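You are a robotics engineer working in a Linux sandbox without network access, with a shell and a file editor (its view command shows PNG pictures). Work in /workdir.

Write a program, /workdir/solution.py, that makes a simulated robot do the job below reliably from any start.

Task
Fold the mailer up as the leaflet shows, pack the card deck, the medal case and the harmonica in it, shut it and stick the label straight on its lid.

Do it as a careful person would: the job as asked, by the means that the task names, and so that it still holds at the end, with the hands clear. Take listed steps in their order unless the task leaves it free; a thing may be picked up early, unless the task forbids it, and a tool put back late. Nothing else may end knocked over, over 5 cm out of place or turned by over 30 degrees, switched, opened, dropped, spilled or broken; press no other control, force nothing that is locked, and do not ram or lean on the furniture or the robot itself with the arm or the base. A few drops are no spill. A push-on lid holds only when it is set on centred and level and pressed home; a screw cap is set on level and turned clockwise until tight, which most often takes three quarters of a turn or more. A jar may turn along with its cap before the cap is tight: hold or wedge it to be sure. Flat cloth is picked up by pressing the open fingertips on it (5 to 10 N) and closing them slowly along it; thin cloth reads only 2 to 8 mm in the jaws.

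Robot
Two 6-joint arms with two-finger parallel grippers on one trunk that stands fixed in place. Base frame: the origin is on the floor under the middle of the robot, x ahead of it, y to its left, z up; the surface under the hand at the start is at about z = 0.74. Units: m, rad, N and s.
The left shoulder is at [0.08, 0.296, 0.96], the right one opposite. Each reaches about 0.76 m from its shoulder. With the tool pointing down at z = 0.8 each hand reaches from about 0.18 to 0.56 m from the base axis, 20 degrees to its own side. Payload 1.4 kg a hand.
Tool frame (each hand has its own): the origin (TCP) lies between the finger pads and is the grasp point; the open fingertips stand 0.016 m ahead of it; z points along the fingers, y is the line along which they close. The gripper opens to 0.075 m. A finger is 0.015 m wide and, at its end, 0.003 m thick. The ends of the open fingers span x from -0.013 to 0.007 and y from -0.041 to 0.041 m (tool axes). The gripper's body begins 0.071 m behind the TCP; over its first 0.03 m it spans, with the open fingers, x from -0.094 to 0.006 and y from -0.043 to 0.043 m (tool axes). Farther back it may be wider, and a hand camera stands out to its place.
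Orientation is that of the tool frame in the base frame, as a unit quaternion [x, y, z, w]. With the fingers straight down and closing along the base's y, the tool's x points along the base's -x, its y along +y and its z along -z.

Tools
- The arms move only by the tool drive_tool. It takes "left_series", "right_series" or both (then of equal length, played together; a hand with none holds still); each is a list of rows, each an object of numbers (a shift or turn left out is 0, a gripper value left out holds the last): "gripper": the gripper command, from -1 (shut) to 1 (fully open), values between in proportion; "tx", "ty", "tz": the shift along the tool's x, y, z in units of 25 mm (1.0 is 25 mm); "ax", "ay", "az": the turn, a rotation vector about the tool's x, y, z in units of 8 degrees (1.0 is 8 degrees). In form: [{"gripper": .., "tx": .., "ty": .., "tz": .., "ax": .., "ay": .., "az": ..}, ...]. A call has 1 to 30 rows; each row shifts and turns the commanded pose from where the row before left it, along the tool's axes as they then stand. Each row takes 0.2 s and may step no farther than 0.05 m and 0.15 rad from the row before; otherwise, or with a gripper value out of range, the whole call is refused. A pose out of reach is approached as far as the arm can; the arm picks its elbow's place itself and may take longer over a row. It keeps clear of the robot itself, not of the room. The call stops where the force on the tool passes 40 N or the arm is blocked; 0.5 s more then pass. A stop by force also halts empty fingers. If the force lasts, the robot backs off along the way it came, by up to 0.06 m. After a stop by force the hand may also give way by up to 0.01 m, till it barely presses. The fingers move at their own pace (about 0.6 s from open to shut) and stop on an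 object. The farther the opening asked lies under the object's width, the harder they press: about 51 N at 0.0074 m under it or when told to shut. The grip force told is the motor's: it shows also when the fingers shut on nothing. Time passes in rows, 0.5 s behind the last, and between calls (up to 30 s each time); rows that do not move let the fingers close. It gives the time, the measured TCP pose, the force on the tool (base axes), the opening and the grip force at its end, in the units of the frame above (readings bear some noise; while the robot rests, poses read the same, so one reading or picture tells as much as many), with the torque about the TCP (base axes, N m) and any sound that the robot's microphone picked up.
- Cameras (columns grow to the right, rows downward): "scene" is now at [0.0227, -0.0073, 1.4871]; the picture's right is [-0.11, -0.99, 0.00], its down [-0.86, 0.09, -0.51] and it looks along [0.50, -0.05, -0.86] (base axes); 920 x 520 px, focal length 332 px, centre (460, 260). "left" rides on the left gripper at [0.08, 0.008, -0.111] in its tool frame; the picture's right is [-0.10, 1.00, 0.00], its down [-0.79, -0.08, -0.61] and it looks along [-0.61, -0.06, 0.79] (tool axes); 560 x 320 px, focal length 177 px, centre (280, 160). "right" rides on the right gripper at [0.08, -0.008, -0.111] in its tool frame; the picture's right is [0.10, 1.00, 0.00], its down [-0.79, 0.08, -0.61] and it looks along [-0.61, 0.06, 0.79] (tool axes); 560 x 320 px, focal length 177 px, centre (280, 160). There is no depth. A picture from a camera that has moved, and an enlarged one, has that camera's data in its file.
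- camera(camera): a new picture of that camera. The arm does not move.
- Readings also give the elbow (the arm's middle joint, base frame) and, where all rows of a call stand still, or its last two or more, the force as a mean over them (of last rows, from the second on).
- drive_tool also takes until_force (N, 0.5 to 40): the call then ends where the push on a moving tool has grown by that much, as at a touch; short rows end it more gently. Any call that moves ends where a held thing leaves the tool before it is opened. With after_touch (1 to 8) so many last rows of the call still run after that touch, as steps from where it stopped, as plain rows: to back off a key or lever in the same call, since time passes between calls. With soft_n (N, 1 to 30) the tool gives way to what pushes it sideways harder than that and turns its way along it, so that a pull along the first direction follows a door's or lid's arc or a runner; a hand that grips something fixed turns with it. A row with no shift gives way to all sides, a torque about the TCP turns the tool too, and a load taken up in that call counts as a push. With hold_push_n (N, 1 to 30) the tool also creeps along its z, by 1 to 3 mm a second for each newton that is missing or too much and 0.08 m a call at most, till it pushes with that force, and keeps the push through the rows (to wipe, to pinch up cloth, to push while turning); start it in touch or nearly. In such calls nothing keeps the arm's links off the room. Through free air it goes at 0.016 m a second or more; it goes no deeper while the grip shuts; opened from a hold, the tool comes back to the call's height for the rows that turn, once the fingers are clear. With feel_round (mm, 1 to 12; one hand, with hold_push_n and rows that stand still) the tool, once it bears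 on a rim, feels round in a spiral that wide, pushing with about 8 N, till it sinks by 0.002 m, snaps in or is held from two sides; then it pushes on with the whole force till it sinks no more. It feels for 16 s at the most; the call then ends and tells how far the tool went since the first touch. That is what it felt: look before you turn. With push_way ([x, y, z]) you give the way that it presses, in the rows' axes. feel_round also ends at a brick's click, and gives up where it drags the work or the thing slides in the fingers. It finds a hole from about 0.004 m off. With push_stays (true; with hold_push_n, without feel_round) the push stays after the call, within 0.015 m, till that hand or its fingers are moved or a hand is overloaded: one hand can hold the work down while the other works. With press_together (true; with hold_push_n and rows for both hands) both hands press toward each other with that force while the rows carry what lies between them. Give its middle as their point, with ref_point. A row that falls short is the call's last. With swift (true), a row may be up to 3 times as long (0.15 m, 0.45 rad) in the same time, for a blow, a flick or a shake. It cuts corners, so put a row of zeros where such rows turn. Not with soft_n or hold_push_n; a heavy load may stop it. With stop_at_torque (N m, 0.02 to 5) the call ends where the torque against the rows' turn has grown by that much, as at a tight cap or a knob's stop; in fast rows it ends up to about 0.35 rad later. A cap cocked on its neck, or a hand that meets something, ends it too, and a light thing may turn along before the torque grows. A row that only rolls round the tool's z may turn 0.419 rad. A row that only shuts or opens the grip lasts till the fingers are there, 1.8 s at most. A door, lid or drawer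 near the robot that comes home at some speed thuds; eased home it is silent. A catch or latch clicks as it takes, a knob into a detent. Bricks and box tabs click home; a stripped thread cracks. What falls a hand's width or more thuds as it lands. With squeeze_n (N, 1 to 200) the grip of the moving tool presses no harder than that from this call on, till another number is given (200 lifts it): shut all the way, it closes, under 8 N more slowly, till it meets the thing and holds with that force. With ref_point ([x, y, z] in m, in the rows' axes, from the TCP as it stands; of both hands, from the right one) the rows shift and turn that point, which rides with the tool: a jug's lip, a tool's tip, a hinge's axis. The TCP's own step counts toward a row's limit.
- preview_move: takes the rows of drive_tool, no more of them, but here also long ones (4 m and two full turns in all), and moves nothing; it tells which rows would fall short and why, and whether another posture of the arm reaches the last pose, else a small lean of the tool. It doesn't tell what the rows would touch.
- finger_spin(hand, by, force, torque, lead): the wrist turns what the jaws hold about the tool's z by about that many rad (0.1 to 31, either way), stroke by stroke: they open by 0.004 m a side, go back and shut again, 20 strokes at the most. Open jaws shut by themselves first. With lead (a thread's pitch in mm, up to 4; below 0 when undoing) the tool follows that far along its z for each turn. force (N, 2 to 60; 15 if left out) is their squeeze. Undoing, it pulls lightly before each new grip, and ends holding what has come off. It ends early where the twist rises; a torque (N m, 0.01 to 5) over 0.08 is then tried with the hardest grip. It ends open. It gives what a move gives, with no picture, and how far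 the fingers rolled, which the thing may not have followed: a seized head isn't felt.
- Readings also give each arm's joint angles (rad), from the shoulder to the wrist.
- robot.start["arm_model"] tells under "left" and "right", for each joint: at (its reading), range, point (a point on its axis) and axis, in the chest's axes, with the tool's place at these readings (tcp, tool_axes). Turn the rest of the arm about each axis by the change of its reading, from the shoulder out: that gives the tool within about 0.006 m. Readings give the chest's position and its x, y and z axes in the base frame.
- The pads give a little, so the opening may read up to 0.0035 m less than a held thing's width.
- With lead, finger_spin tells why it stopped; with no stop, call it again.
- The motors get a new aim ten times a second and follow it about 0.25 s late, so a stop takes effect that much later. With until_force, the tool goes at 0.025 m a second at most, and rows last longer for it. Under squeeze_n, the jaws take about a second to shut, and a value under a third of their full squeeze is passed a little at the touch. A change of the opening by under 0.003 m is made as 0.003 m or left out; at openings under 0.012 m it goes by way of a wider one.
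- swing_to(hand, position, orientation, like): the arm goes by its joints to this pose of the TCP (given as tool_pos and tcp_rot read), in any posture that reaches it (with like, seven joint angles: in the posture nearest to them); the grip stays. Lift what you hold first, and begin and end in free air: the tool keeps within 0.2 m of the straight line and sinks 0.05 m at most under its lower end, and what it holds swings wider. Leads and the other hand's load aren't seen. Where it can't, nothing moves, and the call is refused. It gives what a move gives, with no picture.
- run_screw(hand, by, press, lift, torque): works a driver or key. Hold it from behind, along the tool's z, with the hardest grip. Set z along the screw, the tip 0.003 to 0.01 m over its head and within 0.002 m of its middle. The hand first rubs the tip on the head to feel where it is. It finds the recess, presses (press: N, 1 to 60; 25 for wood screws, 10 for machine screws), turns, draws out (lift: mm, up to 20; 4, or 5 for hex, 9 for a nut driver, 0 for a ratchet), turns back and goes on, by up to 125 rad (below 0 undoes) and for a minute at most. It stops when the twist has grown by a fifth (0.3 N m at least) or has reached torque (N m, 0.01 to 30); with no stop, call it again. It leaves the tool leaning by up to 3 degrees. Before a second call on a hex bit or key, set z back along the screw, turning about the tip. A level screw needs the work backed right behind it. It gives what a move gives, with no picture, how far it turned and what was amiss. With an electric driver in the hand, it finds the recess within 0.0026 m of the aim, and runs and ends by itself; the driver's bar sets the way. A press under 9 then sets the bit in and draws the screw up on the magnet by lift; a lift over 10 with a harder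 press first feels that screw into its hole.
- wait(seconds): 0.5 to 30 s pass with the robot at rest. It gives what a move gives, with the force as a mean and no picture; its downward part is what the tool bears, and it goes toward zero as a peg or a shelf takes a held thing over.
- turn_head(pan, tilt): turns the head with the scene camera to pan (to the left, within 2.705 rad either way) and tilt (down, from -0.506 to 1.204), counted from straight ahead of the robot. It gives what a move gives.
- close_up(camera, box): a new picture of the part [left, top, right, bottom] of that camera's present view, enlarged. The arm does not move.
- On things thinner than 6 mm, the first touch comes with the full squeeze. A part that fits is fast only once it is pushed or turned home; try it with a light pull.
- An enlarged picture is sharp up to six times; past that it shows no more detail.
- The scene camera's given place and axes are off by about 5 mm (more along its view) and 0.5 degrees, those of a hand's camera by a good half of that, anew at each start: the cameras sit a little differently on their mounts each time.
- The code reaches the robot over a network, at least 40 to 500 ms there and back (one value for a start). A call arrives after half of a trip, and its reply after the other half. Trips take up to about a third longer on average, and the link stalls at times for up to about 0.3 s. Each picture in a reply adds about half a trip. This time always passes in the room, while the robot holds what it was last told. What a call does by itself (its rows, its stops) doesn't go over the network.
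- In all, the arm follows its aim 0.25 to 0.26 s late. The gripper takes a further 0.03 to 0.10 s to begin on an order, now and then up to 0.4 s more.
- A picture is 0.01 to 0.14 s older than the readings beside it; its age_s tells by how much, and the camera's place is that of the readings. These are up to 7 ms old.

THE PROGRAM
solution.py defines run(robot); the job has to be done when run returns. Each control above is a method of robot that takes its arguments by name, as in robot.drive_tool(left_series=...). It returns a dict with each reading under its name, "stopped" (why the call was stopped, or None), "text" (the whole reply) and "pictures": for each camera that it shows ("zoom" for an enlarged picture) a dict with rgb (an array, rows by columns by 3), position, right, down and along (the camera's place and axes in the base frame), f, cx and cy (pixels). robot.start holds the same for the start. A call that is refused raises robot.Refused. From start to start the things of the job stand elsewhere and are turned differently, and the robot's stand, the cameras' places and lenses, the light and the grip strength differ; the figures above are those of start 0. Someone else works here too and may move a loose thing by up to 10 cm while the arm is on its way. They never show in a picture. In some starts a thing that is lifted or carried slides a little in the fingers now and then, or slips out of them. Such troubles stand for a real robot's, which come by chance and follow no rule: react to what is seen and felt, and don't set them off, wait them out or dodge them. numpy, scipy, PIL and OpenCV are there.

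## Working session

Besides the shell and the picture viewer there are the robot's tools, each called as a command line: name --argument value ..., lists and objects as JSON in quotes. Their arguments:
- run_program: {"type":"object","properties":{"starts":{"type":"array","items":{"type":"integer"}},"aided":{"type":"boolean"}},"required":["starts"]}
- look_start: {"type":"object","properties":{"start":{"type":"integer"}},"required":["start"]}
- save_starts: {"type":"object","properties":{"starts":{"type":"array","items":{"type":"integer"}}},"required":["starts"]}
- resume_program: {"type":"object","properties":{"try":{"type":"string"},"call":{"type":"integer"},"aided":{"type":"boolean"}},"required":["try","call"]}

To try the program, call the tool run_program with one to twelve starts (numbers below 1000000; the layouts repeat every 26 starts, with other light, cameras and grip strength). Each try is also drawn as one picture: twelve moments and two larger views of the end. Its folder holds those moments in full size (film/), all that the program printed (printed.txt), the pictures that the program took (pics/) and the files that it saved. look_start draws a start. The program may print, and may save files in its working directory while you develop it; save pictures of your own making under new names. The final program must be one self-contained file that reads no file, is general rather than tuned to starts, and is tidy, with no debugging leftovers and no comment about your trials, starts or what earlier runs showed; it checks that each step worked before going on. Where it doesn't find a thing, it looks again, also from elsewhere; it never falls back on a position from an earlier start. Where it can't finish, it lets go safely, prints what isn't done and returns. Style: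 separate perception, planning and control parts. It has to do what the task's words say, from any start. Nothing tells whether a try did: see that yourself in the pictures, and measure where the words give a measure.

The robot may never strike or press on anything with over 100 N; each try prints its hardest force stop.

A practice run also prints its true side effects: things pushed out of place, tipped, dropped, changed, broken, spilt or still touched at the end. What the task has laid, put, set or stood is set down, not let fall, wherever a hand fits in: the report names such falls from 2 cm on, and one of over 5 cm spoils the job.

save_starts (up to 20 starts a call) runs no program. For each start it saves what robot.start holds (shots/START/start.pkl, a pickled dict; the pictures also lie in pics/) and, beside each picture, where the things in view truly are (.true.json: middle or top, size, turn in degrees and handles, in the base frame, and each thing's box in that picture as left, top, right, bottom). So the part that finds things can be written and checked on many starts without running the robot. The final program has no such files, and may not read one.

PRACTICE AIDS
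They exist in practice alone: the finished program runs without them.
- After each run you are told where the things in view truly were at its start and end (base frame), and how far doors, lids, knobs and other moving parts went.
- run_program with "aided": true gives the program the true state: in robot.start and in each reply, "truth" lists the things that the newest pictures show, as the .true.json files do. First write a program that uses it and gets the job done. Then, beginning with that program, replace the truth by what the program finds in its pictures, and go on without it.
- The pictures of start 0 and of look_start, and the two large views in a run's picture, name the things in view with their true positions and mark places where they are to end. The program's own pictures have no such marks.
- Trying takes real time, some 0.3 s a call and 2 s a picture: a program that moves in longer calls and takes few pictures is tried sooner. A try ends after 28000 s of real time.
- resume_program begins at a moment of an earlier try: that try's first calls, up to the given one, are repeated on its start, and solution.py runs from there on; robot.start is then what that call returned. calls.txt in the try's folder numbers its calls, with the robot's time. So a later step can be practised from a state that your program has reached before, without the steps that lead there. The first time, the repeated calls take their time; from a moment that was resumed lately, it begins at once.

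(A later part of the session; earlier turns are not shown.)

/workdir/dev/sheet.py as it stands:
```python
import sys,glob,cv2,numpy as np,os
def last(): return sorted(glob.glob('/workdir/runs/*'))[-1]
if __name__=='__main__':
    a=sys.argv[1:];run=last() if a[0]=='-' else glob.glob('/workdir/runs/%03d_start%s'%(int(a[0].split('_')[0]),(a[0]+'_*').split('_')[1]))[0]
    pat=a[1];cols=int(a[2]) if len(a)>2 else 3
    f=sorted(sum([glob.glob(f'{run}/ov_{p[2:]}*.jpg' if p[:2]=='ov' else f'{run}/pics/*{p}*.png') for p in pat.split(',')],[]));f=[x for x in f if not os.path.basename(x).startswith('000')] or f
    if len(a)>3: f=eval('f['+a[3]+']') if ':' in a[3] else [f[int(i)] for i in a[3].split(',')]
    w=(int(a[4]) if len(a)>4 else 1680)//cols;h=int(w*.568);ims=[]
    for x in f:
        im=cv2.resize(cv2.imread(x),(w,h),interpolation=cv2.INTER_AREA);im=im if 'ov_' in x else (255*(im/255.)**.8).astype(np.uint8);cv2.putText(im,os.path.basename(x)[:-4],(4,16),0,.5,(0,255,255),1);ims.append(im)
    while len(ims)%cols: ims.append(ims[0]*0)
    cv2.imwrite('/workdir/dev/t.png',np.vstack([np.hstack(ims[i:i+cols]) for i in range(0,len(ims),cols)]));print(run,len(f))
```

```bash
cd /workdir; python3 dev/locks.py 085; python3 dev/locks.py 086; cat dev/locks.py; grep -E "SETBACK|GAVE|STOP " runs/086_*/log.txt | cut -c1-200; ls runs | tail -30
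```

```text
085_0 R y0.120 BW 80(82) | 49 55 19(32) | 2,0,-4 1,-1,-2 -2,3,1 | 2 | 90(90) 86(88) 85(91)
085_0 R y0.121 BW 80(82) | 90(90) 86(88) 85(91) | -1,1,-0 -2,2,0 1,-1,1 | 0 | 
085_0 L y0.001 BW 87 | 49 48 10(11) | -3,-3,-4 -2,-3,-6 -2,3,2 | 2 | 89(90) 85(90) 87(89)
085_10 R y0.165 BW 79(81) | 47 53 17(30) | 2,2,-8 2,0,-7 0,4,-1 | 2 | 91(90) 84(81) 85(99)
085_10 R y0.165 BW 79(81) | 91(90) 84(81) 85(99) | -1,1,0 -1,3,2 1,0,2 | 0 | 
085_10 L y0.005 BW 87 | 48 42 10 | -4,-3,-5 -3,-4,-6 -0,1,3 | 2 | 90(90) 84(90) 84(90)
085_16 R y0.029 BW 81(81) | 49 50 20(26) | 2,0,-2 1,-1,-0 -2,3,-1 | 2 | 88(90) 86(88) 86(91)
085_16 R y0.030 BW 81(81) | 88(90) 86(88) 86(91) | -1,1,0 -1,1,-0 0,-0,0 | 0 | 90(95)
085_16 L y0.002 BW 87 | 50 43 11 | -2,-2,-5 -1,-4,-6 1,2,4 | 2 | 89(90) 86(90) 86(90)
085_17 R y0.012 BW 81(81) | 48 47 14(23) | 2,-0,-3 2,-1,-2 -1,3,0 | 2 | 89(90) 85(80) 86(99)
085_17 R y0.012 BW 81(81) | 89(90) 85(80) 86(99) | -0,0,-0 1,2,2 -0,-1,0 | 0 | 85(94)
085_17 L y0.001 BW 87 | 49 46 10 | -4,-2,-5 -2,-2,-6 0,3,3 | 2 | 89(90) 86(90) 86(89)
085_19 R y-0.00 BW 80(80) | 50 49 19(24) | 2,1,-2 0,-1,-1 -2,5,1 | 2 | 89(90) 86(81) 86(98)
085_19 R y-0.00 BW 80(80) | 89(90) 86(81) 86(98) | 0,0,0 0,2,1 -1,0,-0 | 0 | 86(92)
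085_19 L y0.000 BW 87 | 49 45 12(9) | -3,-2,-4 -2,-3,-5 -1,4,4 | 2 | 89(90) 86(90) 86(89)
085_21 R y-0.00 BW 82(80) | 49 47 16(23) | 3,-1,-3 2,-2,-1 -1,2,-1 | 0 | 52(51) 50(43) 62(69)
085_21 R y-0.00 BW 82(80) | 52(51) 50(43) 62(69) | 2,2,-0 2,0,0 -2,3,1 | 2 | 89(90) 86(88) 86(91)
085_21 R y0.000 BW 82(80) | 89(90) 86(88) 86(91) | -0,2,1 -0,3,1 -0,1,0 | 0 | 86(95)
085_21 L y0.001 BW 88 | 48 48 10(10) | -3,-2,-5 -2,-3,-6 1,3,2 | 2 | 89(90) 85(91) 86(89)
085_25 R y0.119 BW 78(80) | 48 49 20(28) | 2,1,-5 1,-1,-3 -2,5,1 | 0 | 51(51) 49(42) 57(66)
085_25 R y0.120 BW 78(80) | 51(51) 49(42) 57(66) | 1,0,-1 1,-1,-1 -2,5,1 | 0 | 51(51) 49(42) 60(69)
085_25 R y0.121 BW 78(80) | 51(51) 49(42) 60(69) | 1,2,-1 1,0,-1 -2,5,1 | 0 | 51(51) 51(42) 58(70)
085_25 R y0.121 BW 80 | 73(70) | 1,0,-1 0,-1,-0 -2,5,2 | 2 | 91(90) 91(85) 94(94)
085_25 R y0.121 BW 80 | 91(90) 91(85) 94(94) | 0,1,0 -1,3,4 -1,0,0 | 0 | 
085_25 L y0.018 BW 87 | 48 49 9(10) | -5,-2,-4 -3,-2,-5 -3,5,4 | 2 | 87(90) 87(90) 86(90)
085_3 R y-0.00 BW 79(81) | 48 45 14(18) | 2,-0,-3 1,-1,-2 -2,5,2 | 2 | 90(90) 86(80) 85(99)
085_3 R y-0.00 BW 79(81) | 90(90) 86(80) 85(99) | 0,2,1 -0,5,3 -0,0,1 | 0 | 86(95)
085_3 L y0.001 BW 87 | 49 47 12(12) | -2,-2,-3 -1,-3,-4 0,4,3 | 2 | 89(90) 87(90) 86(89)
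085_4 R y-0.00 BW 79(81) | 49 48 19(22) | 2,-1,-3 1,-3,-2 -1,3,-1 | 0 | 51(51) 52(45) 59(66)
085_4 R y-0.00 BW 79(81) | 51(51) 52(45) 59(66) | 1,-1,-1 1,-2,-0 -1,3,1 | 2 | 90(90) 86(88) 85(91)
085_4 R y-0.00 BW 79(81) | 90(90) 86(88) 85(91) | -0,1,0 -0,3,0 -1,0,1 | 0 | 
085_4 L y0.002 BW 87 | 49 50 7(10) | -2,-2,-5 -1,-2,-6 2,3,2 | 2 | 91(90) 85(90) 85(89)
085_8 R y0.059 BW 79(80) | 48 48 18(25) | 3,-1,-4 2,-2,-2 -1,4,2 | 0 | 51(51) 52(42) 59(67)
085_8 R y0.059 BW 79(80) | 51(51) 52(42) 59(67) | 3,1,-2 2,-1,-0 -0,5,2 | 0 | 90(90) 83(75) 84(105)
085_8 R y0.059 BW 79(80) | 90(90) 83(75) 84(105) | -1,1,-0 -1,5,4 -0,1,0 | 2 | 83(95)
085_8 L y0.000 BW 87 | 49 47 12(12) | -2,-2,-3 -1,-3,-4 1,2,1 | 2 | 89(90) 87(90) 85(89)
086_57 R y-0.00 BW 77(76) | 48 48 16(33) | 2,-3,-10 2,-4,-7 3,-2,-4 | 0 | 52(51) 49(38) 59(71)
086_57 R y-0.00 BW 77(76) | 52(51) 49(38) 59(71) | 3,1,-0 1,0,0 1,1,-4 | 0 | 52(52) 50(42) 62(71)
086_57 R y-0.00 BW 77(76) | 52(52) 50(42) 62(71) | 2,1,0 1,-0,0 1,1,-4 | 0 | 52(52) 52(44) 61(69)
086_57 R y-0.00 BW 83 |  | 18,-13,-41 17,-15,-39 10,-6,-4 | 2 | 91(90) 84(81) 83(98)
086_57 L y0.001 BW 87 | 51 46 11(9) | -3,-3,-5 -2,-3,-7 -3,-1,-3 | 2 | 91(90) 88(95) 90(85)
086_62 R y0.181 BW 79(81) | 47 54 17(29) | 2,1,-10 2,-1,-9 1,1,-5 | 0 | 51(51) 51(42) 57(70)
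086_62 R y0.181 BW 79(81) | 51(51) 51(42) 57(70) | 1,2,-1 1,1,-1 1,3,-5 | 2 | 90(90) 86(80) 86(99)
086_62 L y0.003 BW 87 | 50 46 11(11) | -4,-2,-4 -2,-3,-5 -3,-1,-3 | 2 | 89(90) 87(95) 89(85)
086_64 R y0.012 BW 79(80) | 49 48 19(24) | 2,-1,-4 2,-2,-2 2,-0,-5 | 0 | 52(51) 49(46) 62(66)
086_64 R y0.013 BW 79(80) | 52(51) 49(46) 62(66) | 2,1,-1 1,-0,-0 2,2,-6 | 0 | 52(51) 48(48) 64(65)
086_64 R y0.014 BW 79(80) | 52(51) 48(48) 64(65) | 1,2,0 1,1,-0 1,2,-6 | 0 | 52(51) 47(48) 64(65)
086_64 R y0.015 BW 81 |  | 2,2,-0 2,-0,-0 2,1,-4 | 2 | 89(90) 85(95) 86(85)
086_64 L y0.002 BW 87 | 49 46 12(9) | -2,-2,-5 -2,-3,-7 -2,-1,-3 | 2 | 91(90) 94(95) 94(85)
086_67 R y0.029 BW 82(81) | 49 48 19(24) | 2,-0,-4 2,-2,-2 2,0,-4 | 0 | 52(51) 49(44) 63(67)
086_67 R y0.029 BW 82(81) | 52(51) 49(44) 63(67) | 2,1,-2 1,-0,-0 1,2,-3 | 2 | 88(90) 87(87) 85(93)
086_67 L y0.003 BW 88 | 50 49 11(12) | -1,-2,-4 -0,-3,-6 -0,-1,-3 | 2 | 89(90) 86(95) 86(85)
086_70 R y-0.00 BW 82(81) | 49 48 17(21) | 2,0,-3 1,-1,-2 1,1,-4 | 2 | 90(90) 86(87) 87(93)
086_70 L y0.001 BW 88 | 49 48 13(13) | -2,-1,-4 -1,-2,-5 -1,-1,-3 | 2 | 89(90) 89(95) 87(85)
086_73 R y-0.00 BW 80(80) | 48 49 14(24) | 4,-2,-4 3,-3,-3 2,-1,-3 | 0 | 91(90) 85(71) 86(108)
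086_74 R y0.013 BW 80(81) | 48 48 15(25) | 3,-2,-3 2,-3,-1 1,-0,-4 | 0 | 51(51) 46(40) 58(65)
086_74 R y0.014 BW 80(81) | 51(51) 46(40) 58(65) | 2,1,-1 2,-1,-0 1,1,-5 | 0 | 51(51) 50(40) 59(70)
086_74 R y0.014 BW 80(81) | 51(51) 50(40) 59(70) | 2,2,-0 1,-1,-1 2,1,-5 | 0 | 51(52) 52(43) 60(70)
086_74 R y0.014 BW 81 |  | 2,1,-0 1,-0,0 1,0,-3 | 2 | 89(90) 85(95) 87(86)
086_74 L y0.003 BW 87 | 49 46 11(9) | -2,-2,-4 -1,-3,-6 -2,-1,-2 | 2 | 89(90) 87(95) 87(85)
086_75 R y-0.00 BW 79(80) | 48 49 17(23) | 3,-1,-5 2,-2,-3 2,0,-4 | 0 | 52(51) 51(46) 62(67)
086_75 R y-0.00 BW 79(80) | 52(51) 51(46) 62(67) | 2,0,-1 2,-1,0 2,1,-5 | 0 | 51(51) 54(46) 58(67)
086_75 R y-0.00 BW 79(80) | 51(51) 54(46) 58(67) | 2,2,0 1,0,0 1,2,-3 | 2 | 90(90) 85(95) 86(85)
086_75 L y0.005 BW 87 | 50 49 7(9) | -2,-3,-5 -2,-4,-7 -3,-2,-3 | 2 | 90(90) 89(95) 89(85)
086_77 R y0.120 BW 80(81) | 48 51 21(29) | 3,1,-5 2,-0,-4 2,2,-5 | 0 | 51(51) 49(46) 61(66)
086_77 R y0.122 BW 80(81) | 51(51) 49(46) 61(66) | 2,1,-1 1,-0,-0 1,2,-4 | 2 | 90(90) 85(95) 87(85)
086_77 L y0.016 BW 86 | 48 45 14(9) | -4,-3,-3 -3,-3,-4 -2,-1,-2 | 2 | 89(90) 86(95) 85(85)
import sys,glob,re
for run in sys.argv[1:]:
  for f in sorted(glob.glob(f'/workdir/runs/{run}*/log.txt')):
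    L=open(f).read().split('\n'); i=0; last=''; bw=''
    while i<len(L):
        l=L[i]
        if 'LOOK' in l:
            last=l
            m=re.search(r' BW=(\S+)',l)
            if m: bw=m.group(1)
        if re.search(r'lock_side [lr] at',l):
            side=l.split()[2]; S=side.upper(); grp=[]; clicks=0
            while i<len(L) and 'LOOK' not in L[i] and 'SETBACK' not in L[i]:
                if 'lock_side' in L[i]: grp.append(re.search(r'miss\((.*?)\)',L[i]).group(1).replace(' ',','))
                clicks+=L[i].count('click'); i+=1
            g=lambda t:' '.join(x.split('=')[1] for x in t.split() if re.match(S+'(OW|WT|IW)=',x))
            print(f.split('/')[-2].replace('start',''),S,'y%s'%last.split()[3][:5],'BW',bw,'|',g(last),'|',' '.join(grp[:3]),'|',clicks,'|',g(L[i]))
            continue
        i+=1
runs/086_start52/log.txt:   STOP 59 stopped in row 4 (left hand): the held thing left the tool; the commanded pose is now the measured one
runs/086_start52/log.txt:  SETBACK 61 a move was stopped: stopped in row 4 (left hand): the held thing left the tool; the commanded pose is now the measured one < send halt
runs/086_start52/log.txt:  SETBACK 148 the left hand has no clear way < fold_long_walls lift_front_wall free_wing flick_up tr travel
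runs/086_start52/log.txt:  SETBACK 163 the left hand has no clear way < fold_long_walls lift_front_wall free_wing flick_up tr travel
runs/086_start52/log.txt:  SETBACK 178 the left hand has no clear way < fold_long_walls lift_front_wall free_wing flick_up tr travel
runs/086_start52/log.txt:  SETBACK 193 the left hand has no clear way < fold_long_walls lift_front_wall free_wing flick_up tr travel
runs/086_start52/log.txt:  SETBACK 208 the left hand has no clear way < fold_long_walls lift_front_wall free_wing flick_up tr travel
runs/086_start52/log.txt:GAVE UP 5 the left hand has no clear way
runs/086_start57/log.txt:  SETBACK 272 the right side does not lock < <module> fold_side
runs/086_start57/log.txt:   STOP 440 stopped in row 4 (right hand): the held thing left the tool; the commanded pose is now the measured one
runs/086_start57/log.txt:  SETBACK 442 a move was stopped: stopped in row 4 (right hand): the held thing left the tool; the commanded pose is now the measured one < send halt
runs/086_start64/log.txt:  SETBACK 282 the right side does not lock < <module> fold_side
runs/086_start67/log.txt:   STOP 480 stopped in row 13 (right hand): the force on the tool passed its limit at 40 N (the readings are from after the stop); the commanded pose is now the measured one
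runs/086_start67/log.txt:  SETBACK 482 a move was stopped: stopped in row 13 (right hand): the force on the tool passed its limit at 40 N (the readings are from after the stop); the commanded pose is 
runs/086_start67/log.txt:  SETBACK 508 not to be seen: label < stick_label take_label find_things
runs/086_start67/log.txt:  SETBACK 532 not to be seen: label < stick_label take_label find_things
runs/086_start67/log.txt:  SETBACK 556 not to be seen: label < stick_label take_label find_things
runs/086_start67/log.txt:  SETBACK 580 not to be seen: label < stick_label take_label find_things
runs/086_start67/log.txt:GAVE UP 10 not to be seen: label
runs/086_start70/log.txt:   STOP 379 stopped in row 22 (right hand): the held thing left the tool; the commanded pose is now the measured one
runs/086_start70/log.txt:  SETBACK 381 a move was stopped: stopped in row 22 (right hand): the held thing left the tool; the commanded pose is now the measured one < tr travel glide send halt
runs/086_start72/log.txt:  SETBACK 62 not to be seen: card deck < <module> clear_ground find_things
runs/086_start72/log.txt:  SETBACK 79 not to be seen: card deck < <module> clear_ground find_things
runs/086_start72/log.txt:  SETBACK 96 not to be seen: card deck < <module> clear_ground find_things
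runs/086_start72/log.txt:  SETBACK 113 not to be seen: card deck < <module> clear_ground find_things
runs/086_start72/log.txt:  SETBACK 130 not to be seen: card deck < <module> clear_ground find_things
runs/086_start72/log.txt:GAVE UP 3 not to be seen: card deck
runs/086_start73/log.txt:  SETBACK 226 the right hand has no clear way < fold_side press_top tr travel
runs/086_start73/log.txt:  SETBACK 248 the right hand has no clear way < fold_side press_top tr travel
runs/086_start73/log.txt:  SETBACK 267 the right hand has no clear way < fold_side press_top tr travel
runs/086_start73/log.txt:  SETBACK 286 the right hand has no clear way < fold_side press_top tr travel
runs/086_start73/log.txt:  SETBACK 305 the right hand has no clear way < fold_side press_top tr travel
runs/086_start73/log.txt:GAVE UP 6 the right hand has no clear way
runs/086_start74/log.txt:  SETBACK 248 the right side does not lock < <module> fold_side
runs/086_start76/log.txt:  SETBACK 103 the card deck cannot be picked up < clear_ground move_item pick_up
runs/086_start76/log.txt:  SETBACK 160 the card deck cannot be picked up < clear_ground move_item pick_up
runs/086_start76/log.txt:  SETBACK 217 the card deck cannot be picked up < clear_ground move_item pick_up
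runs/086_start76/log.txt:  SETBACK 274 the card deck cannot be picked up < clear_ground move_item pick_up
runs/086_start76/log.txt:  SETBACK 331 the card deck cannot be picked up < clear_ground move_item pick_up
runs/086_start76/log.txt:GAVE UP 3 the card deck cannot be picked up
085_start8
086_start52
086_start57
086_start62
086_start64
086_start67
086_start70
086_start72
086_start73
086_start74
086_start75
086_start76
086_start77
087_start74
088_start74
089_start74
090_start74
091_start67
092_start52
092_start53
092_start54
092_start58
092_start59
092_start61
092_start63
092_start65
092_start66
092_start72
092_start73
092_start76
```

```bash
cd /workdir; grep -n " STOP " -m1 -B28 -A110 runs/092_start73/log.txt | cut -c1-200
```

```text
96-   179 fold_ear r at(62 -37 15) miss(-1 5 2) F(-2 -1 -1) w0
97-   181 fold_ear r at(140 -41 62) miss(-1 2 0) F(1 -1 2) w0
98-  LOOK 183 0.409 -0.002 -100.0 e+10,-0,-1.0 w0.03 BW=76(76) RFE=88(85)
99-   186 pinch r at(99 36 62) miss(1 -0 -1) F(0 0 -0) w2
100-   187 straighten_back_wall r at(91 18 53) miss(3 2 -1) F(0 -0 -2) w2
101-   189 straighten_back_wall r at(95 26 58) miss(1 1 -1) F(0 0 -1) w2
102-   190 let_go r at(94 26 58) miss(1 1 -0) F(0 -0 1) w26
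103-   191 let_go r at(96 1 101) miss(-0 -0 0) F(0 -0 0) w26
104-  LOOK 193 0.409 -0.001 -100.1 e+10,+0,-1.1 w0.06 BW=80(80) RBE=84(81)
105-  straighten_back_wall 183 right 
106-CHECKPOINT 6_roll 193 pics 54 t 502 cpu 47
107-   196 flick_up r at(259 0 -4) miss(-1 -0 3) F(-0 -0 -2) w50
108-   197 flick_up r at(244 1 -3) miss(4 -1 -1) F(-3 0 -2) w50
109-   198 flick_up r at(195 3 95) miss(15 -3 -2) F(-1 -0 -0) w50
110-   199 flick_up r at(255 1 99) miss(2 -1 -1) F(0 0 0) w50
111-  LOOK 201 0.409 -0.001 -100.1 e+10,-0,-1.1 w0.02 ROW=1 RWT=0(0) RIW=1(1)
112-   204 flick_up r at(258 -1 -4) miss(0 1 2) F(0 -0 -2) w50
113-   205 flick_up r at(243 -0 -3) miss(5 0 -1) F(-3 0 -1) w50
114-   206 flick_up r at(200 -1 93) miss(9 1 1) F(-2 0 1) w50
115-   207 flick_up r at(256 1 99) miss(1 -1 -0) F(0 0 1) w50
116-  LOOK 209 0.409 -0.002 -100.0 e+10,-0,-1.0 w0.03 ROW=5 RWT=2(1) RIW=2(-0)
117-   212 go_under r at(241 -0 2) miss(0 0 1) F(-1 1 -2) w47
118-   214 go_under r at(65 2 60) miss(-0 -2 2) F(2 -1 -3) w39
119-   216 roll_side r at(65 1 173) miss(-0 -1 -0) F(-0 -0 0) w40
120-  LOOK 218 0.409 -0.001 -99.9 e+9,-1,-0.9 w0.02 ROW=48 RWT=54 RIW=9(25)
121-   222 lock_side r at(80 27 22) miss(4 -3 -6) F(-0 1 -3) w35
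122-   223 lock_side r at(92 28 21) miss(3 -4 -5) F(-1 1 -3) w8
123-   TEXT 224 stopped in row 16 (right hand): the force on the tool passed its limit at 60 N (the readings are from after the stop); the commanded pose is now the measured one
124:   STOP 224 stopped in row 16 (right hand): the force on the tool passed its limit at 60 N (the readings are from after the stop); the commanded pose is now the measured one
125-  SETBACK 226 a move was stopped: stopped in row 16 (right hand): the force on the tool passed its limit at 60 N (the readings are from after the stop); the commanded pose is now the measured one 
126-   227 let_go l at(-46 -57 48) miss(-0 -0 -0) F(0 0 -1) w17
127-   228 let_go l at(-80 -59 85) miss(-0 1 -0) F(-1 -0 2) w17
128-   229 let_go r at(86 30 22) miss(2 -1 -1) F(0 0 -0) w32
129-   230 let_go r at(89 -6 57) miss(-0 2 0) F(0 -0 1) w32
130-  LOOK 236 0.368 -0.039 -96.7 e+16,+73,-2.7 w0.43 FW=66(82) BW=80(80) RFE=69(85) RBE=81(81) ROW=17(51) RWT=42(39) RIW=-0(70)
131-  LOOK 237 0.364 -0.055 -96.0 e+12,+57,-2.0 w0.36 FW=42(82) BW=81(80) RFE=40(85) RBE=81(81) ROW=12(51) RWT=52(39) RIW=10(70)
132-  LOOK 238 0.365 -0.056 -95.4 e+13,+56,-1.4 w0.34 FW=68(82) BW=82(80) TF=-3(1) RFE=10(85) RBE=40(81) ROW=7(51) RWT=55(39) RIW=13(70)
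133-  LOOK 239 0.360 -0.110 -95.2 e+8,+2,-1.2 w0.06 FW=41(82) BW=80(80) RFE=152(85) RBE=95(81) ROW=50(51) RWT=62(39) RIW=47(70)
134-  LOOK 240 0.360 -0.111 -95.2 e+8,+1,-1.2 w0.04 FW=41(82) BW=80(80) RFE=181(85) RBE=96(81) ROW=50(51) RWT=58(39) RIW=51(70)
135-  LOOK 241 0.361 -0.111 -95.2 e+9,+1,-1.2 w0.04 FW=41(82) BW=80(80) RFE=179(85) RBE=93(81) ROW=50(51) RWT=59(39) RIW=50(70)
136-  LOOK 242 0.361 -0.111 -95.1 e+9,+1,-1.1 w0.04 FW=41(82) BW=80(80) RFE=180(85) RBE=95(81) ROW=49(51) RWT=59(39) RIW=51(70)
137-CHECKPOINT 5_fron 242 pics 68 t 599 cpu 60
138-  plan_hold  left F19 o0 m-21
139-   247 press l at(-32 78 30) miss(12 -33 -28) F(8 -0 -27) w0
140-  SETBACK 247 the right arm would meet the robot's body < fold_wall_over go_under tr travel glide
141-   NOWAY slack 0.41 [ 0.21 -0.27  2.21  1.07  1.62  0.03] [-1.33  0.28  2.64  0.15  1.02  0.16] 0.0319
142-      {}
143-      {'table': (10.2, 69.4), 'body': (12.3, -80.4), 'mailer': (20.3, 74.7)}
144-   248 let_go l at(-30 82 38) miss(-2 -4 -8) F(1 0 -2) w15
145-   249 let_go l at(-58 79 71) miss(1 1 3) F(-0 0 1) w15
146-  LOOK 254 0.326 -0.137 -95.4 e+9,+1,-0.4 w0.04 FW=43(82) BW=75(74) RFE=180(85) RBE=86(81) ROW=45(48) RWT=57(39) RIW=56(70)
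147-  LOOK 255 0.325 -0.136 -95.4 e+8,+2,-0.4 w0.03 FW=42(82) BW=75(74) RFE=180(85) RBE=84(81) ROW=46(48) RWT=59(39) RIW=52(70)
148-  LOOK 256 0.326 -0.136 -95.6 e+9,+2,-0.6 w0.03 FW=39(82) BW=75(74) RFE=180(85) RBE=84(81) ROW=46(48) RWT=60(39) RIW=51(70)
149-  LOOK 257 0.325 -0.136 -95.5 e+8,+2,-0.5 w0.02 FW=39(82) BW=75(74) RFE=180(85) RBE=84(81) ROW=46(48) RWT=59(39) RIW=50(70)
150-CHECKPOINT 5_fron 257 pics 73 t 638 cpu 67
151-  plan_hold  left F19 o0 m-15
152-   261 press l at(-26 28 -5) miss(6 2 6) F(1 -0 -19) w0
153-  SETBACK 261 the right hand has no clear way < fold_long_walls fold_wall_over fold_wall_over go_under tr travel
154-   NOWAY slack 0.33 [ 0.21 -0.27  2.21  1.07  1.62  0.03] [-1.49  0.23  2.73  0.22  1.01 -0.04] 0.0319
155-      {}
156-      {'table': (8.5, 67.7), 'body': (-7.3, -78.7), 'mailer': (19.4, 74.2)}
157-   262 let_go l at(-20 30 3) miss(-6 -2 -7) F(1 1 -3) w15
158-   263 let_go l at(-51 21 38) miss(1 1 0) F(-0 0 0) w15
159-  LOOK 268 0.328 -0.135 -95.8 e+9,+2,-0.8 w0.03 FW=37(82) BW=64(62) RFE=179(85) RBE=83(81) ROW=46(48) RWT=60(39) RIW=50(70)
160-  LOOK 269 0.328 -0.135 -95.7 e+9,+2,-0.7 w0.03 FW=70(82) BW=64(62) RFE=161(85) RBE=81(81) ROW=45(48) RWT=62(39) RIW=50(70)
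161-  LOOK 270 0.328 -0.135 -95.7 e+9,+2,-0.7 w0.03 FW=82(82) BW=64(62) RFE=171(85) RBE=85(81) ROW=45(48) RWT=64(39) RIW=48(70)
162-  LOOK 271 0.328 -0.135 -95.7 e+9,+2,-0.7 w0.03 FW=70(82) BW=64(62) RFE=160(85) RBE=81(81) ROW=45(48) RWT=62(39) RIW=49(70)
163-  LOOK 274 0.328 -0.135 -95.8 e+9,+2,-0.8 w0.03 FW=70(82) BW=64(62) RFE=160(85) ROW=45(48) RWT=62(39) RIW=49(70)
164-   277 pinch l at(-52 -76 61) miss(-3 -4 -4) F(1 -0 -2) w2
165-   278 slide_box l at(-196 12 65) miss(-6 -1 -5) F(-2 -0 0) w2
166-   279 hold_box_at l at(-52 -61 63) miss(-3 -1 -3) F(0 1 -16) w2
167-  LOOK 280 0.405 -0.028 -100.7 e+10,-0,-0.7 w0.04 FW=88(88) LBE=4(-0) RFE=160(85)
168-CHECKPOINT 6_roll 280 pics 80 t 702 cpu 87
169-   284 lock_side r at(64 53 66) miss(20 -29 -50) F(-4 10 -22) w36
170-   285 lock_side r at(71 78 76) miss(24 -54 -60) F(-3 1 -14) w0
171-   TEXT 286 stopped in row 18 (right hand): the arm was blocked; the commanded pose is now the measured one
172-   STOP 286 stopped in row 18 (right hand): the arm was blocked; the commanded pose is now the measured one
173-  SETBACK 288 a move was stopped: stopped in row 18 (right hand): the arm was blocked; the commanded pose is now the measured one < send halt
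174-   289 let_go l at(-67 -45 55) miss(-1 1 0) F(-0 -0 0) w17
175-   290 let_go l at(-102 -47 92) miss(0 -1 -0) F(-0 -0 1) w17
176-   291 let_go r at(26 47 40) miss(2 -0 -2) F(1 -0 0) w17
177-   292 let_go r at(36 12 72) miss(2 -1 -1) F(1 -2 2) w17
178-  LOOK 298 0.420 -0.044 -99.5 e+8,-0,-0.5 w0.09 FW=83 BW=73 RFE=181(87) RBE=83(81) ROW=51(53) RWT=51(26) RIW=46(70)
179-  LOOK 299 0.420 -0.044 -99.6 e+8,+0,-0.6 w0.02 FW=83 BW=73 RFE=181(87) RBE=84(81) ROW=51(53) RWT=49(26) RIW=48(70)
180-  LOOK 300 0.420 -0.044 -99.6 e+8,-0,-0.6 w0.02 FW=83 BW=73 RFE=181(87) RBE=85(81) ROW=51(53) RWT=49(26) RIW=48(70)
181-  LOOK 301 0.420 -0.044 -99.6 e+8,-0,-0.6 w0.02 FW=83 BW=73 RFE=181(87) RBE=85(81) ROW=51(53) RWT=49(26) RIW=48(70)
182-  LOOK 304 0.420 -0.044 -99.6 e+8,-0,-0.6 w0.02 FW=83(82) BW=73 RFE=181(87) RBE=85(81) RWT=49(26) RIW=48(70)
183-   307 pinch l at(-53 -66 60) miss(-2 -0 0) F(-0 -0 1) w3
184-   308 slide_box l at(-97 -77 61) miss(0 -1 -1) F(-0 -0 1) w3
185-   309 hold_box_at l at(-59 -61 58) miss(4 0 2) F(0 -0 -14) w3
186-  LOOK 310 0.409 0.001 -100.3 e+10,-1,-1.3 w0.03 FW=89(88) LBE=4(-0) RFE=182(87)
187-CHECKPOINT 6_roll 310 pics 87 t 762 cpu 93
188-   TEXT 314 stopped in row 2 (right hand): the held thing left the tool; the commanded pose is now the measured one
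189-   STOP 314 stopped in row 2 (right hand): the held thing left the tool; the commanded pose is now the measured one
190-  SETBACK 316 a move was stopped: stopped in row 2 (right hand): the held thing left the tool; the commanded pose is now the measured one < send halt
191-GAVE UP 6 a move was stopped: stopped in row 2 (right hand): the held thing left the tool; the commanded pose is now the measured one
192-   317 let_go l at(-43 -57 49) miss(-0 -1 -0) F(-0 -0 0) w18
193-   318 let_go l at(-77 -59 85) miss(-0 -0 0) F(-1 -0 2) w18
194-   319 let_go r at(79 20 48) miss(1 -1 -1) F(0 -1 1) w48
195-   320 let_go r at(81 -14 85) miss(-1 -1 -1) F(0 -1 2) w48
```

```bash
cd /workdir; python3 dev/sheet.py 92_73 ov242,ov236 2 : 1400; cat src/d2_track.py; grep -n "def way_out" -A14 src/*.py
```

```text
/workdir/runs/092_start73 2


# ======================================================================
# Perception: the shape of the mailer
# ======================================================================

PANEL_CORNERS = np.array([panel.corners[np.minimum(np.arange(8), len(panel.corners) - 1)] for panel in PANELS.values()])


def lineage(name):
    return [name] + lineage(PANELS[name].parent) if name else []


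FINE_SPREAD = np.array([0.004, 0.004, 2.5] + [6] * len(CREASES))
LEAST = np.array([-np.inf] * 3 + [{None: 0, "base": -3}.get(PANELS[name].parent, -45) for name in CREASES])
CARRIES = np.array([[crease in lineage(name) for crease in CREASES] for name in PANELS])


def stacked_frames(numbers):
    return np.stack(list(Mailer.of(numbers).frames().values()), -3)


def nearness(frames, eye, rays):
    """For rays from the eye, one over the multiple of the ray at which it first meets the card; else 0."""
    corners = place(frames, PANEL_CORNERS) - eye
    heights = dot(corners[..., 0, :], frames[..., :3, 2])[..., None] + 1e-9
    sides = np.cross(corners, np.roll(corners, -1, -2)) * np.sign(heights)[..., None]
    planes = np.concatenate([(frames[..., :3, 2] / heights)[..., None, :], sides], -2).swapaxes(-2, -3)
    planes = planes.reshape(*planes.shape[:-3], -1, 3).astype(np.float32)
    values = planes @ np.swapaxes(rays, -1, -2).astype(np.float32)
    values = values.reshape(*values.shape[:-2], 9, len(PANELS), -1)
    return np.where(values[..., 1:, :, :].min(-3) >= 0, values[..., 0, :, :], 0).max(-2)


class Evidence:
    """What one view says about the mailer: where edges run, and where card or table shows."""

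    def __init__(self, view, middle):
        self.view = view
        millimetre = float(view.scale(middle)) / 1000
        blur = max(0.8 * millimetre, 0.8)
        known = view.known(max(2.5 * millimetre, 2.5))
        tensor = 0
        for image, gain in ((view.light, 1.0), (view.cardness, 0.4)):
            smooth = cv2.GaussianBlur(image, (0, 0), blur) * gain * 2.5 * blur
            dx, dy = (cv2.Sobel(smooth, cv2.CV_32F, *order) / 8 for order in ((1, 0), (0, 1)))
            tensor = tensor + np.dstack([dx * dx, dx * dy, dy * dy]) * known[..., None]
        self.sharp = np.dstack([cv2.GaussianBlur(tensor, (0, 0), blur), known])
        capped = tensor / (1 + (tensor[..., :1] + tensor[..., 2:]) / 0.04)
        self.soft = np.dstack([cv2.GaussianBlur(capped, (0, 0), 3 * blur) * 2, known])
        self.cell = max(round(7 * millimetre), 4)
        step = max(round(10 * millimetre), 8)
        rows, columns = np.nonzero((view.card | view.table)[::step, ::step] & (known[::step, ::step] > 0))
        rays = view.rays(np.c_[columns, rows] * float(step))
        near = np.linalg.norm(np.cross(unit(rays), middle - view.eye), axis=1) < 0.33
        self.rays, self.is_card = rays[near], view.card[rows * step, columns * step][near]

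    def rims(self, frames):
        """The rims' points, the ways across them, how much each one counts and how well its flutes show."""
        T = frames[..., RIM.panel, :3, :]
        points, along, out = ((T[..., :3] @ v[..., None])[..., 0] for v in (RIM.points, RIM.along, RIM.out))
        points, normal = points + T[..., 3], T[..., 2]
        toward = unit(self.view.eye - points)
        face_only = (dot(out, toward) < 0) | ~RIM.cut
        points = points + normal * (face_only * np.sign(dot(normal, toward)) * CARD / 2)[..., None]
        rays = points - self.view.eye
        seen = nearness(frames, self.view.eye, rays) < 1 + 0.004 / np.linalg.norm(rays, axis=-1)
        across = np.cross(along, toward)
        weights = np.linalg.norm(across, axis=-1) * seen * np.where(RIM.cut, 1, 0.5) * RIM.plain
        return points, unit(across), weights, np.where(face_only, 0, np.clip(3 * dot(out, toward), 0, 1))

    def contrast(self, tensor, points, across):
        """The step in brightness or colour across the rims, and whether the picture tells."""
        n = unit(self.view.pixels(points + 0.001 * across) - self.view.pixels(points))
        xx, xy, yy, known = np.moveaxis(self.view.sample(tensor, points), -1, 0)
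        return np.sqrt(np.maximum(xx * n[..., 0] ** 2 + 2 * xy * n[..., 0] * n[..., 1] + yy * n[..., 1] ** 2, 0)), known

    def wrong_pixels(self, frames):
        return np.sum((nearness(frames, self.view.eye, self.rays) > 0) != self.is_card, axis=-1)

    def score(self, frames, tensor):
        """How well each of a stack of shapes explains the view; a bit of an edge earns its credit only once."""
        points, across, weights, fluted = self.rims(frames)
        step, known = self.contrast(tensor, points, across)
        merit = weights * known * (0.8 + 0.7 * fluted) * (np.tanh(step / (0.13 + 0.17 * fluted)) - 0.4)
        cells = (np.clip(self.view.pixels(points), 0, self.view.size) // self.cell).astype(int)
        credit = np.zeros((len(frames), *(self.view.size // self.cell + 1)))
        np.maximum.at(credit, (np.arange(len(frames))[:, None], cells[..., 0], cells[..., 1]), merit)
        return credit.sum((1, 2)) + np.minimum(merit, 0).sum(1) - self.wrong_pixels(frames)

    def edges(self, mailer, frames, reach):
        """Rates of the rims' places by the mailer's numbers, how far off the edges lie, and their weights."""
        points, across, weights, _ = self.rims(frames)
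        keep = weights > 0.1
        points, across, weights = points[keep], across[keep], weights[keep]
        offsets = np.linspace(-reach, reach, 21)
        step, known = self.contrast(self.sharp, points[:, None] + offsets[:, None] * across[:, None], across[:, None])
        misses, heights = peaks(step, offsets)
        axes = np.array([EZ] + [T[:3, :3] @ PANELS[name].axis for name, T in zip(CREASES, frames)])
        pivots = np.array([mailer.pose[:3, 3]] + [place(T, PANELS[name].hinge) for name, T in zip(CREASES, frames)])
        turns = dot(np.cross(axes, points[:, None] - pivots), across[:, None]) * np.radians(1)
        turns[:, 1:] *= CARRIES[RIM.panel[keep]]
        return np.c_[across[:, :2], turns], misses, weights * known[:, 10] * np.clip((heights - 0.04) / 0.1, 0, 1)


def settle(evidence, numbers, expected, spread):
    """Pull the mailer's rims onto the nearest edges."""
    for reach in (0.009, 0.007, 0.005, 0.004, 0.003, 0.003):
        found = [e.edges(Mailer.of(numbers), stacked_frames(numbers), reach) for e in evidence]
        rates, misses, weights = (np.concatenate(column) for column in zip(*found))
        change, _ = robust_step(rates, misses, weights / 0.002 ** 2, reach / 3, expected - numbers, spread)
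        numbers = np.maximum(numbers + change, LEAST)
    return numbers


def fit_mailer(views, mailer, spread, former):
    """The shape that best explains the views, and the share of the card that it gets wrong in the first.

    It is sought near an expected shape, and near the former one in case a crease has not moved."""
    evidence = [Evidence(view, mailer.point(0, 0, 0.04)) for view in views]
    expected = mailer.numbers()
    random = np.random.default_rng(0)

    def scores(numbers, kind):
        batches = np.array_split(stacked_frames(numbers), len(numbers) // 24 + 1)
        merit = np.concatenate([sum(e.score(frames, getattr(e, kind)) for e in evidence) for frames in batches])
        return merit - 1.5 * np.sum(np.log1p(((numbers - expected) / spread) ** 2), axis=-1)

    def distinct(pool, count):
        kept = []
        for numbers in pool:
            if len(kept) < count and all(np.any(np.abs(numbers - other) > FINE_SPREAD) for other in kept):
                kept.append(numbers)
        return np.array(kept)

    loose = spread > FINE_SPREAD
    best = np.r_[[expected, former.numbers()], np.where(np.eye(len(spread), dtype=bool)[loose], former.numbers(), expected)]
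    for turn in range(6 if loose.any() else 0):
        parents = best[(len(best) * random.random(40 + 20 * loose.sum()) ** 2).astype(int)]
        fresh = expected + spread * random.normal(size=parents.shape)
        nudged = parents + spread * random.normal(size=parents.shape) * 0.6 ** turn / 2
        redraw = random.random(parents.shape) < (1.3 / loose.sum() if turn else 1)
        pool = np.maximum(np.r_[best, np.where(loose, np.where(redraw, fresh, nudged), parents)], LEAST)
        best = distinct(pool[np.argsort(-scores(pool, "soft"))], 8)
    fits = np.array([settle(evidence, numbers, expected, spread) for numbers in distinct([expected, former.numbers(), *best], 8)])
    numbers = fits[np.argmax(scores(fits, "sharp"))]
    return Mailer.of(numbers), evidence[0].wrong_pixels(stacked_frames(numbers)) / max(1, evidence[0].is_card.sum())
src/e5_layout.py:68:def way_out(arm, waypoint):
src/e5_layout.py-69-    """The waypoint drawn back along the fingers or, where the arm does not reach so far, more upward."""
src/e5_layout.py-70-    choices = [waypoint.drawn_back(0.05 - rise).but(rise * EZ) for rise in (0, 0.025, 0.05)]
src/e5_layout.py-71-    return choices[np.argmax(np.minimum(arm.reach(np.array([w.pose for w in choices]))[1], 0.03))]
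src/e5_layout.py-72-
src/e5_layout.py-73-
src/e5_layout.py-74-def fixed_gap(room, points):
src/e5_layout.py-75-    return np.min([block.distance(points) for name, block in room.blocks.items() if name not in ITEMS], axis=0)
src/e5_layout.py-76-
src/e5_layout.py-77-
src/e5_layout.py-78-def ear_margin(room, mailer, side):
src/e5_layout.py-79-    """How freely a finger gets behind a side's back ear, once the items are out of the way."""
src/e5_layout.py-80-    bare = Room(room.hands)
src/e5_layout.py-81-    bare.blocks = {name: block for name, block in room.blocks.items() if name not in ITEMS}
src/e5_layout.py-82-    return rate_pokes(bare, side, ear_touches(mailer, side + " back ear")[0], POKE_AXES, [])[2].max(initial=-0.05)
```

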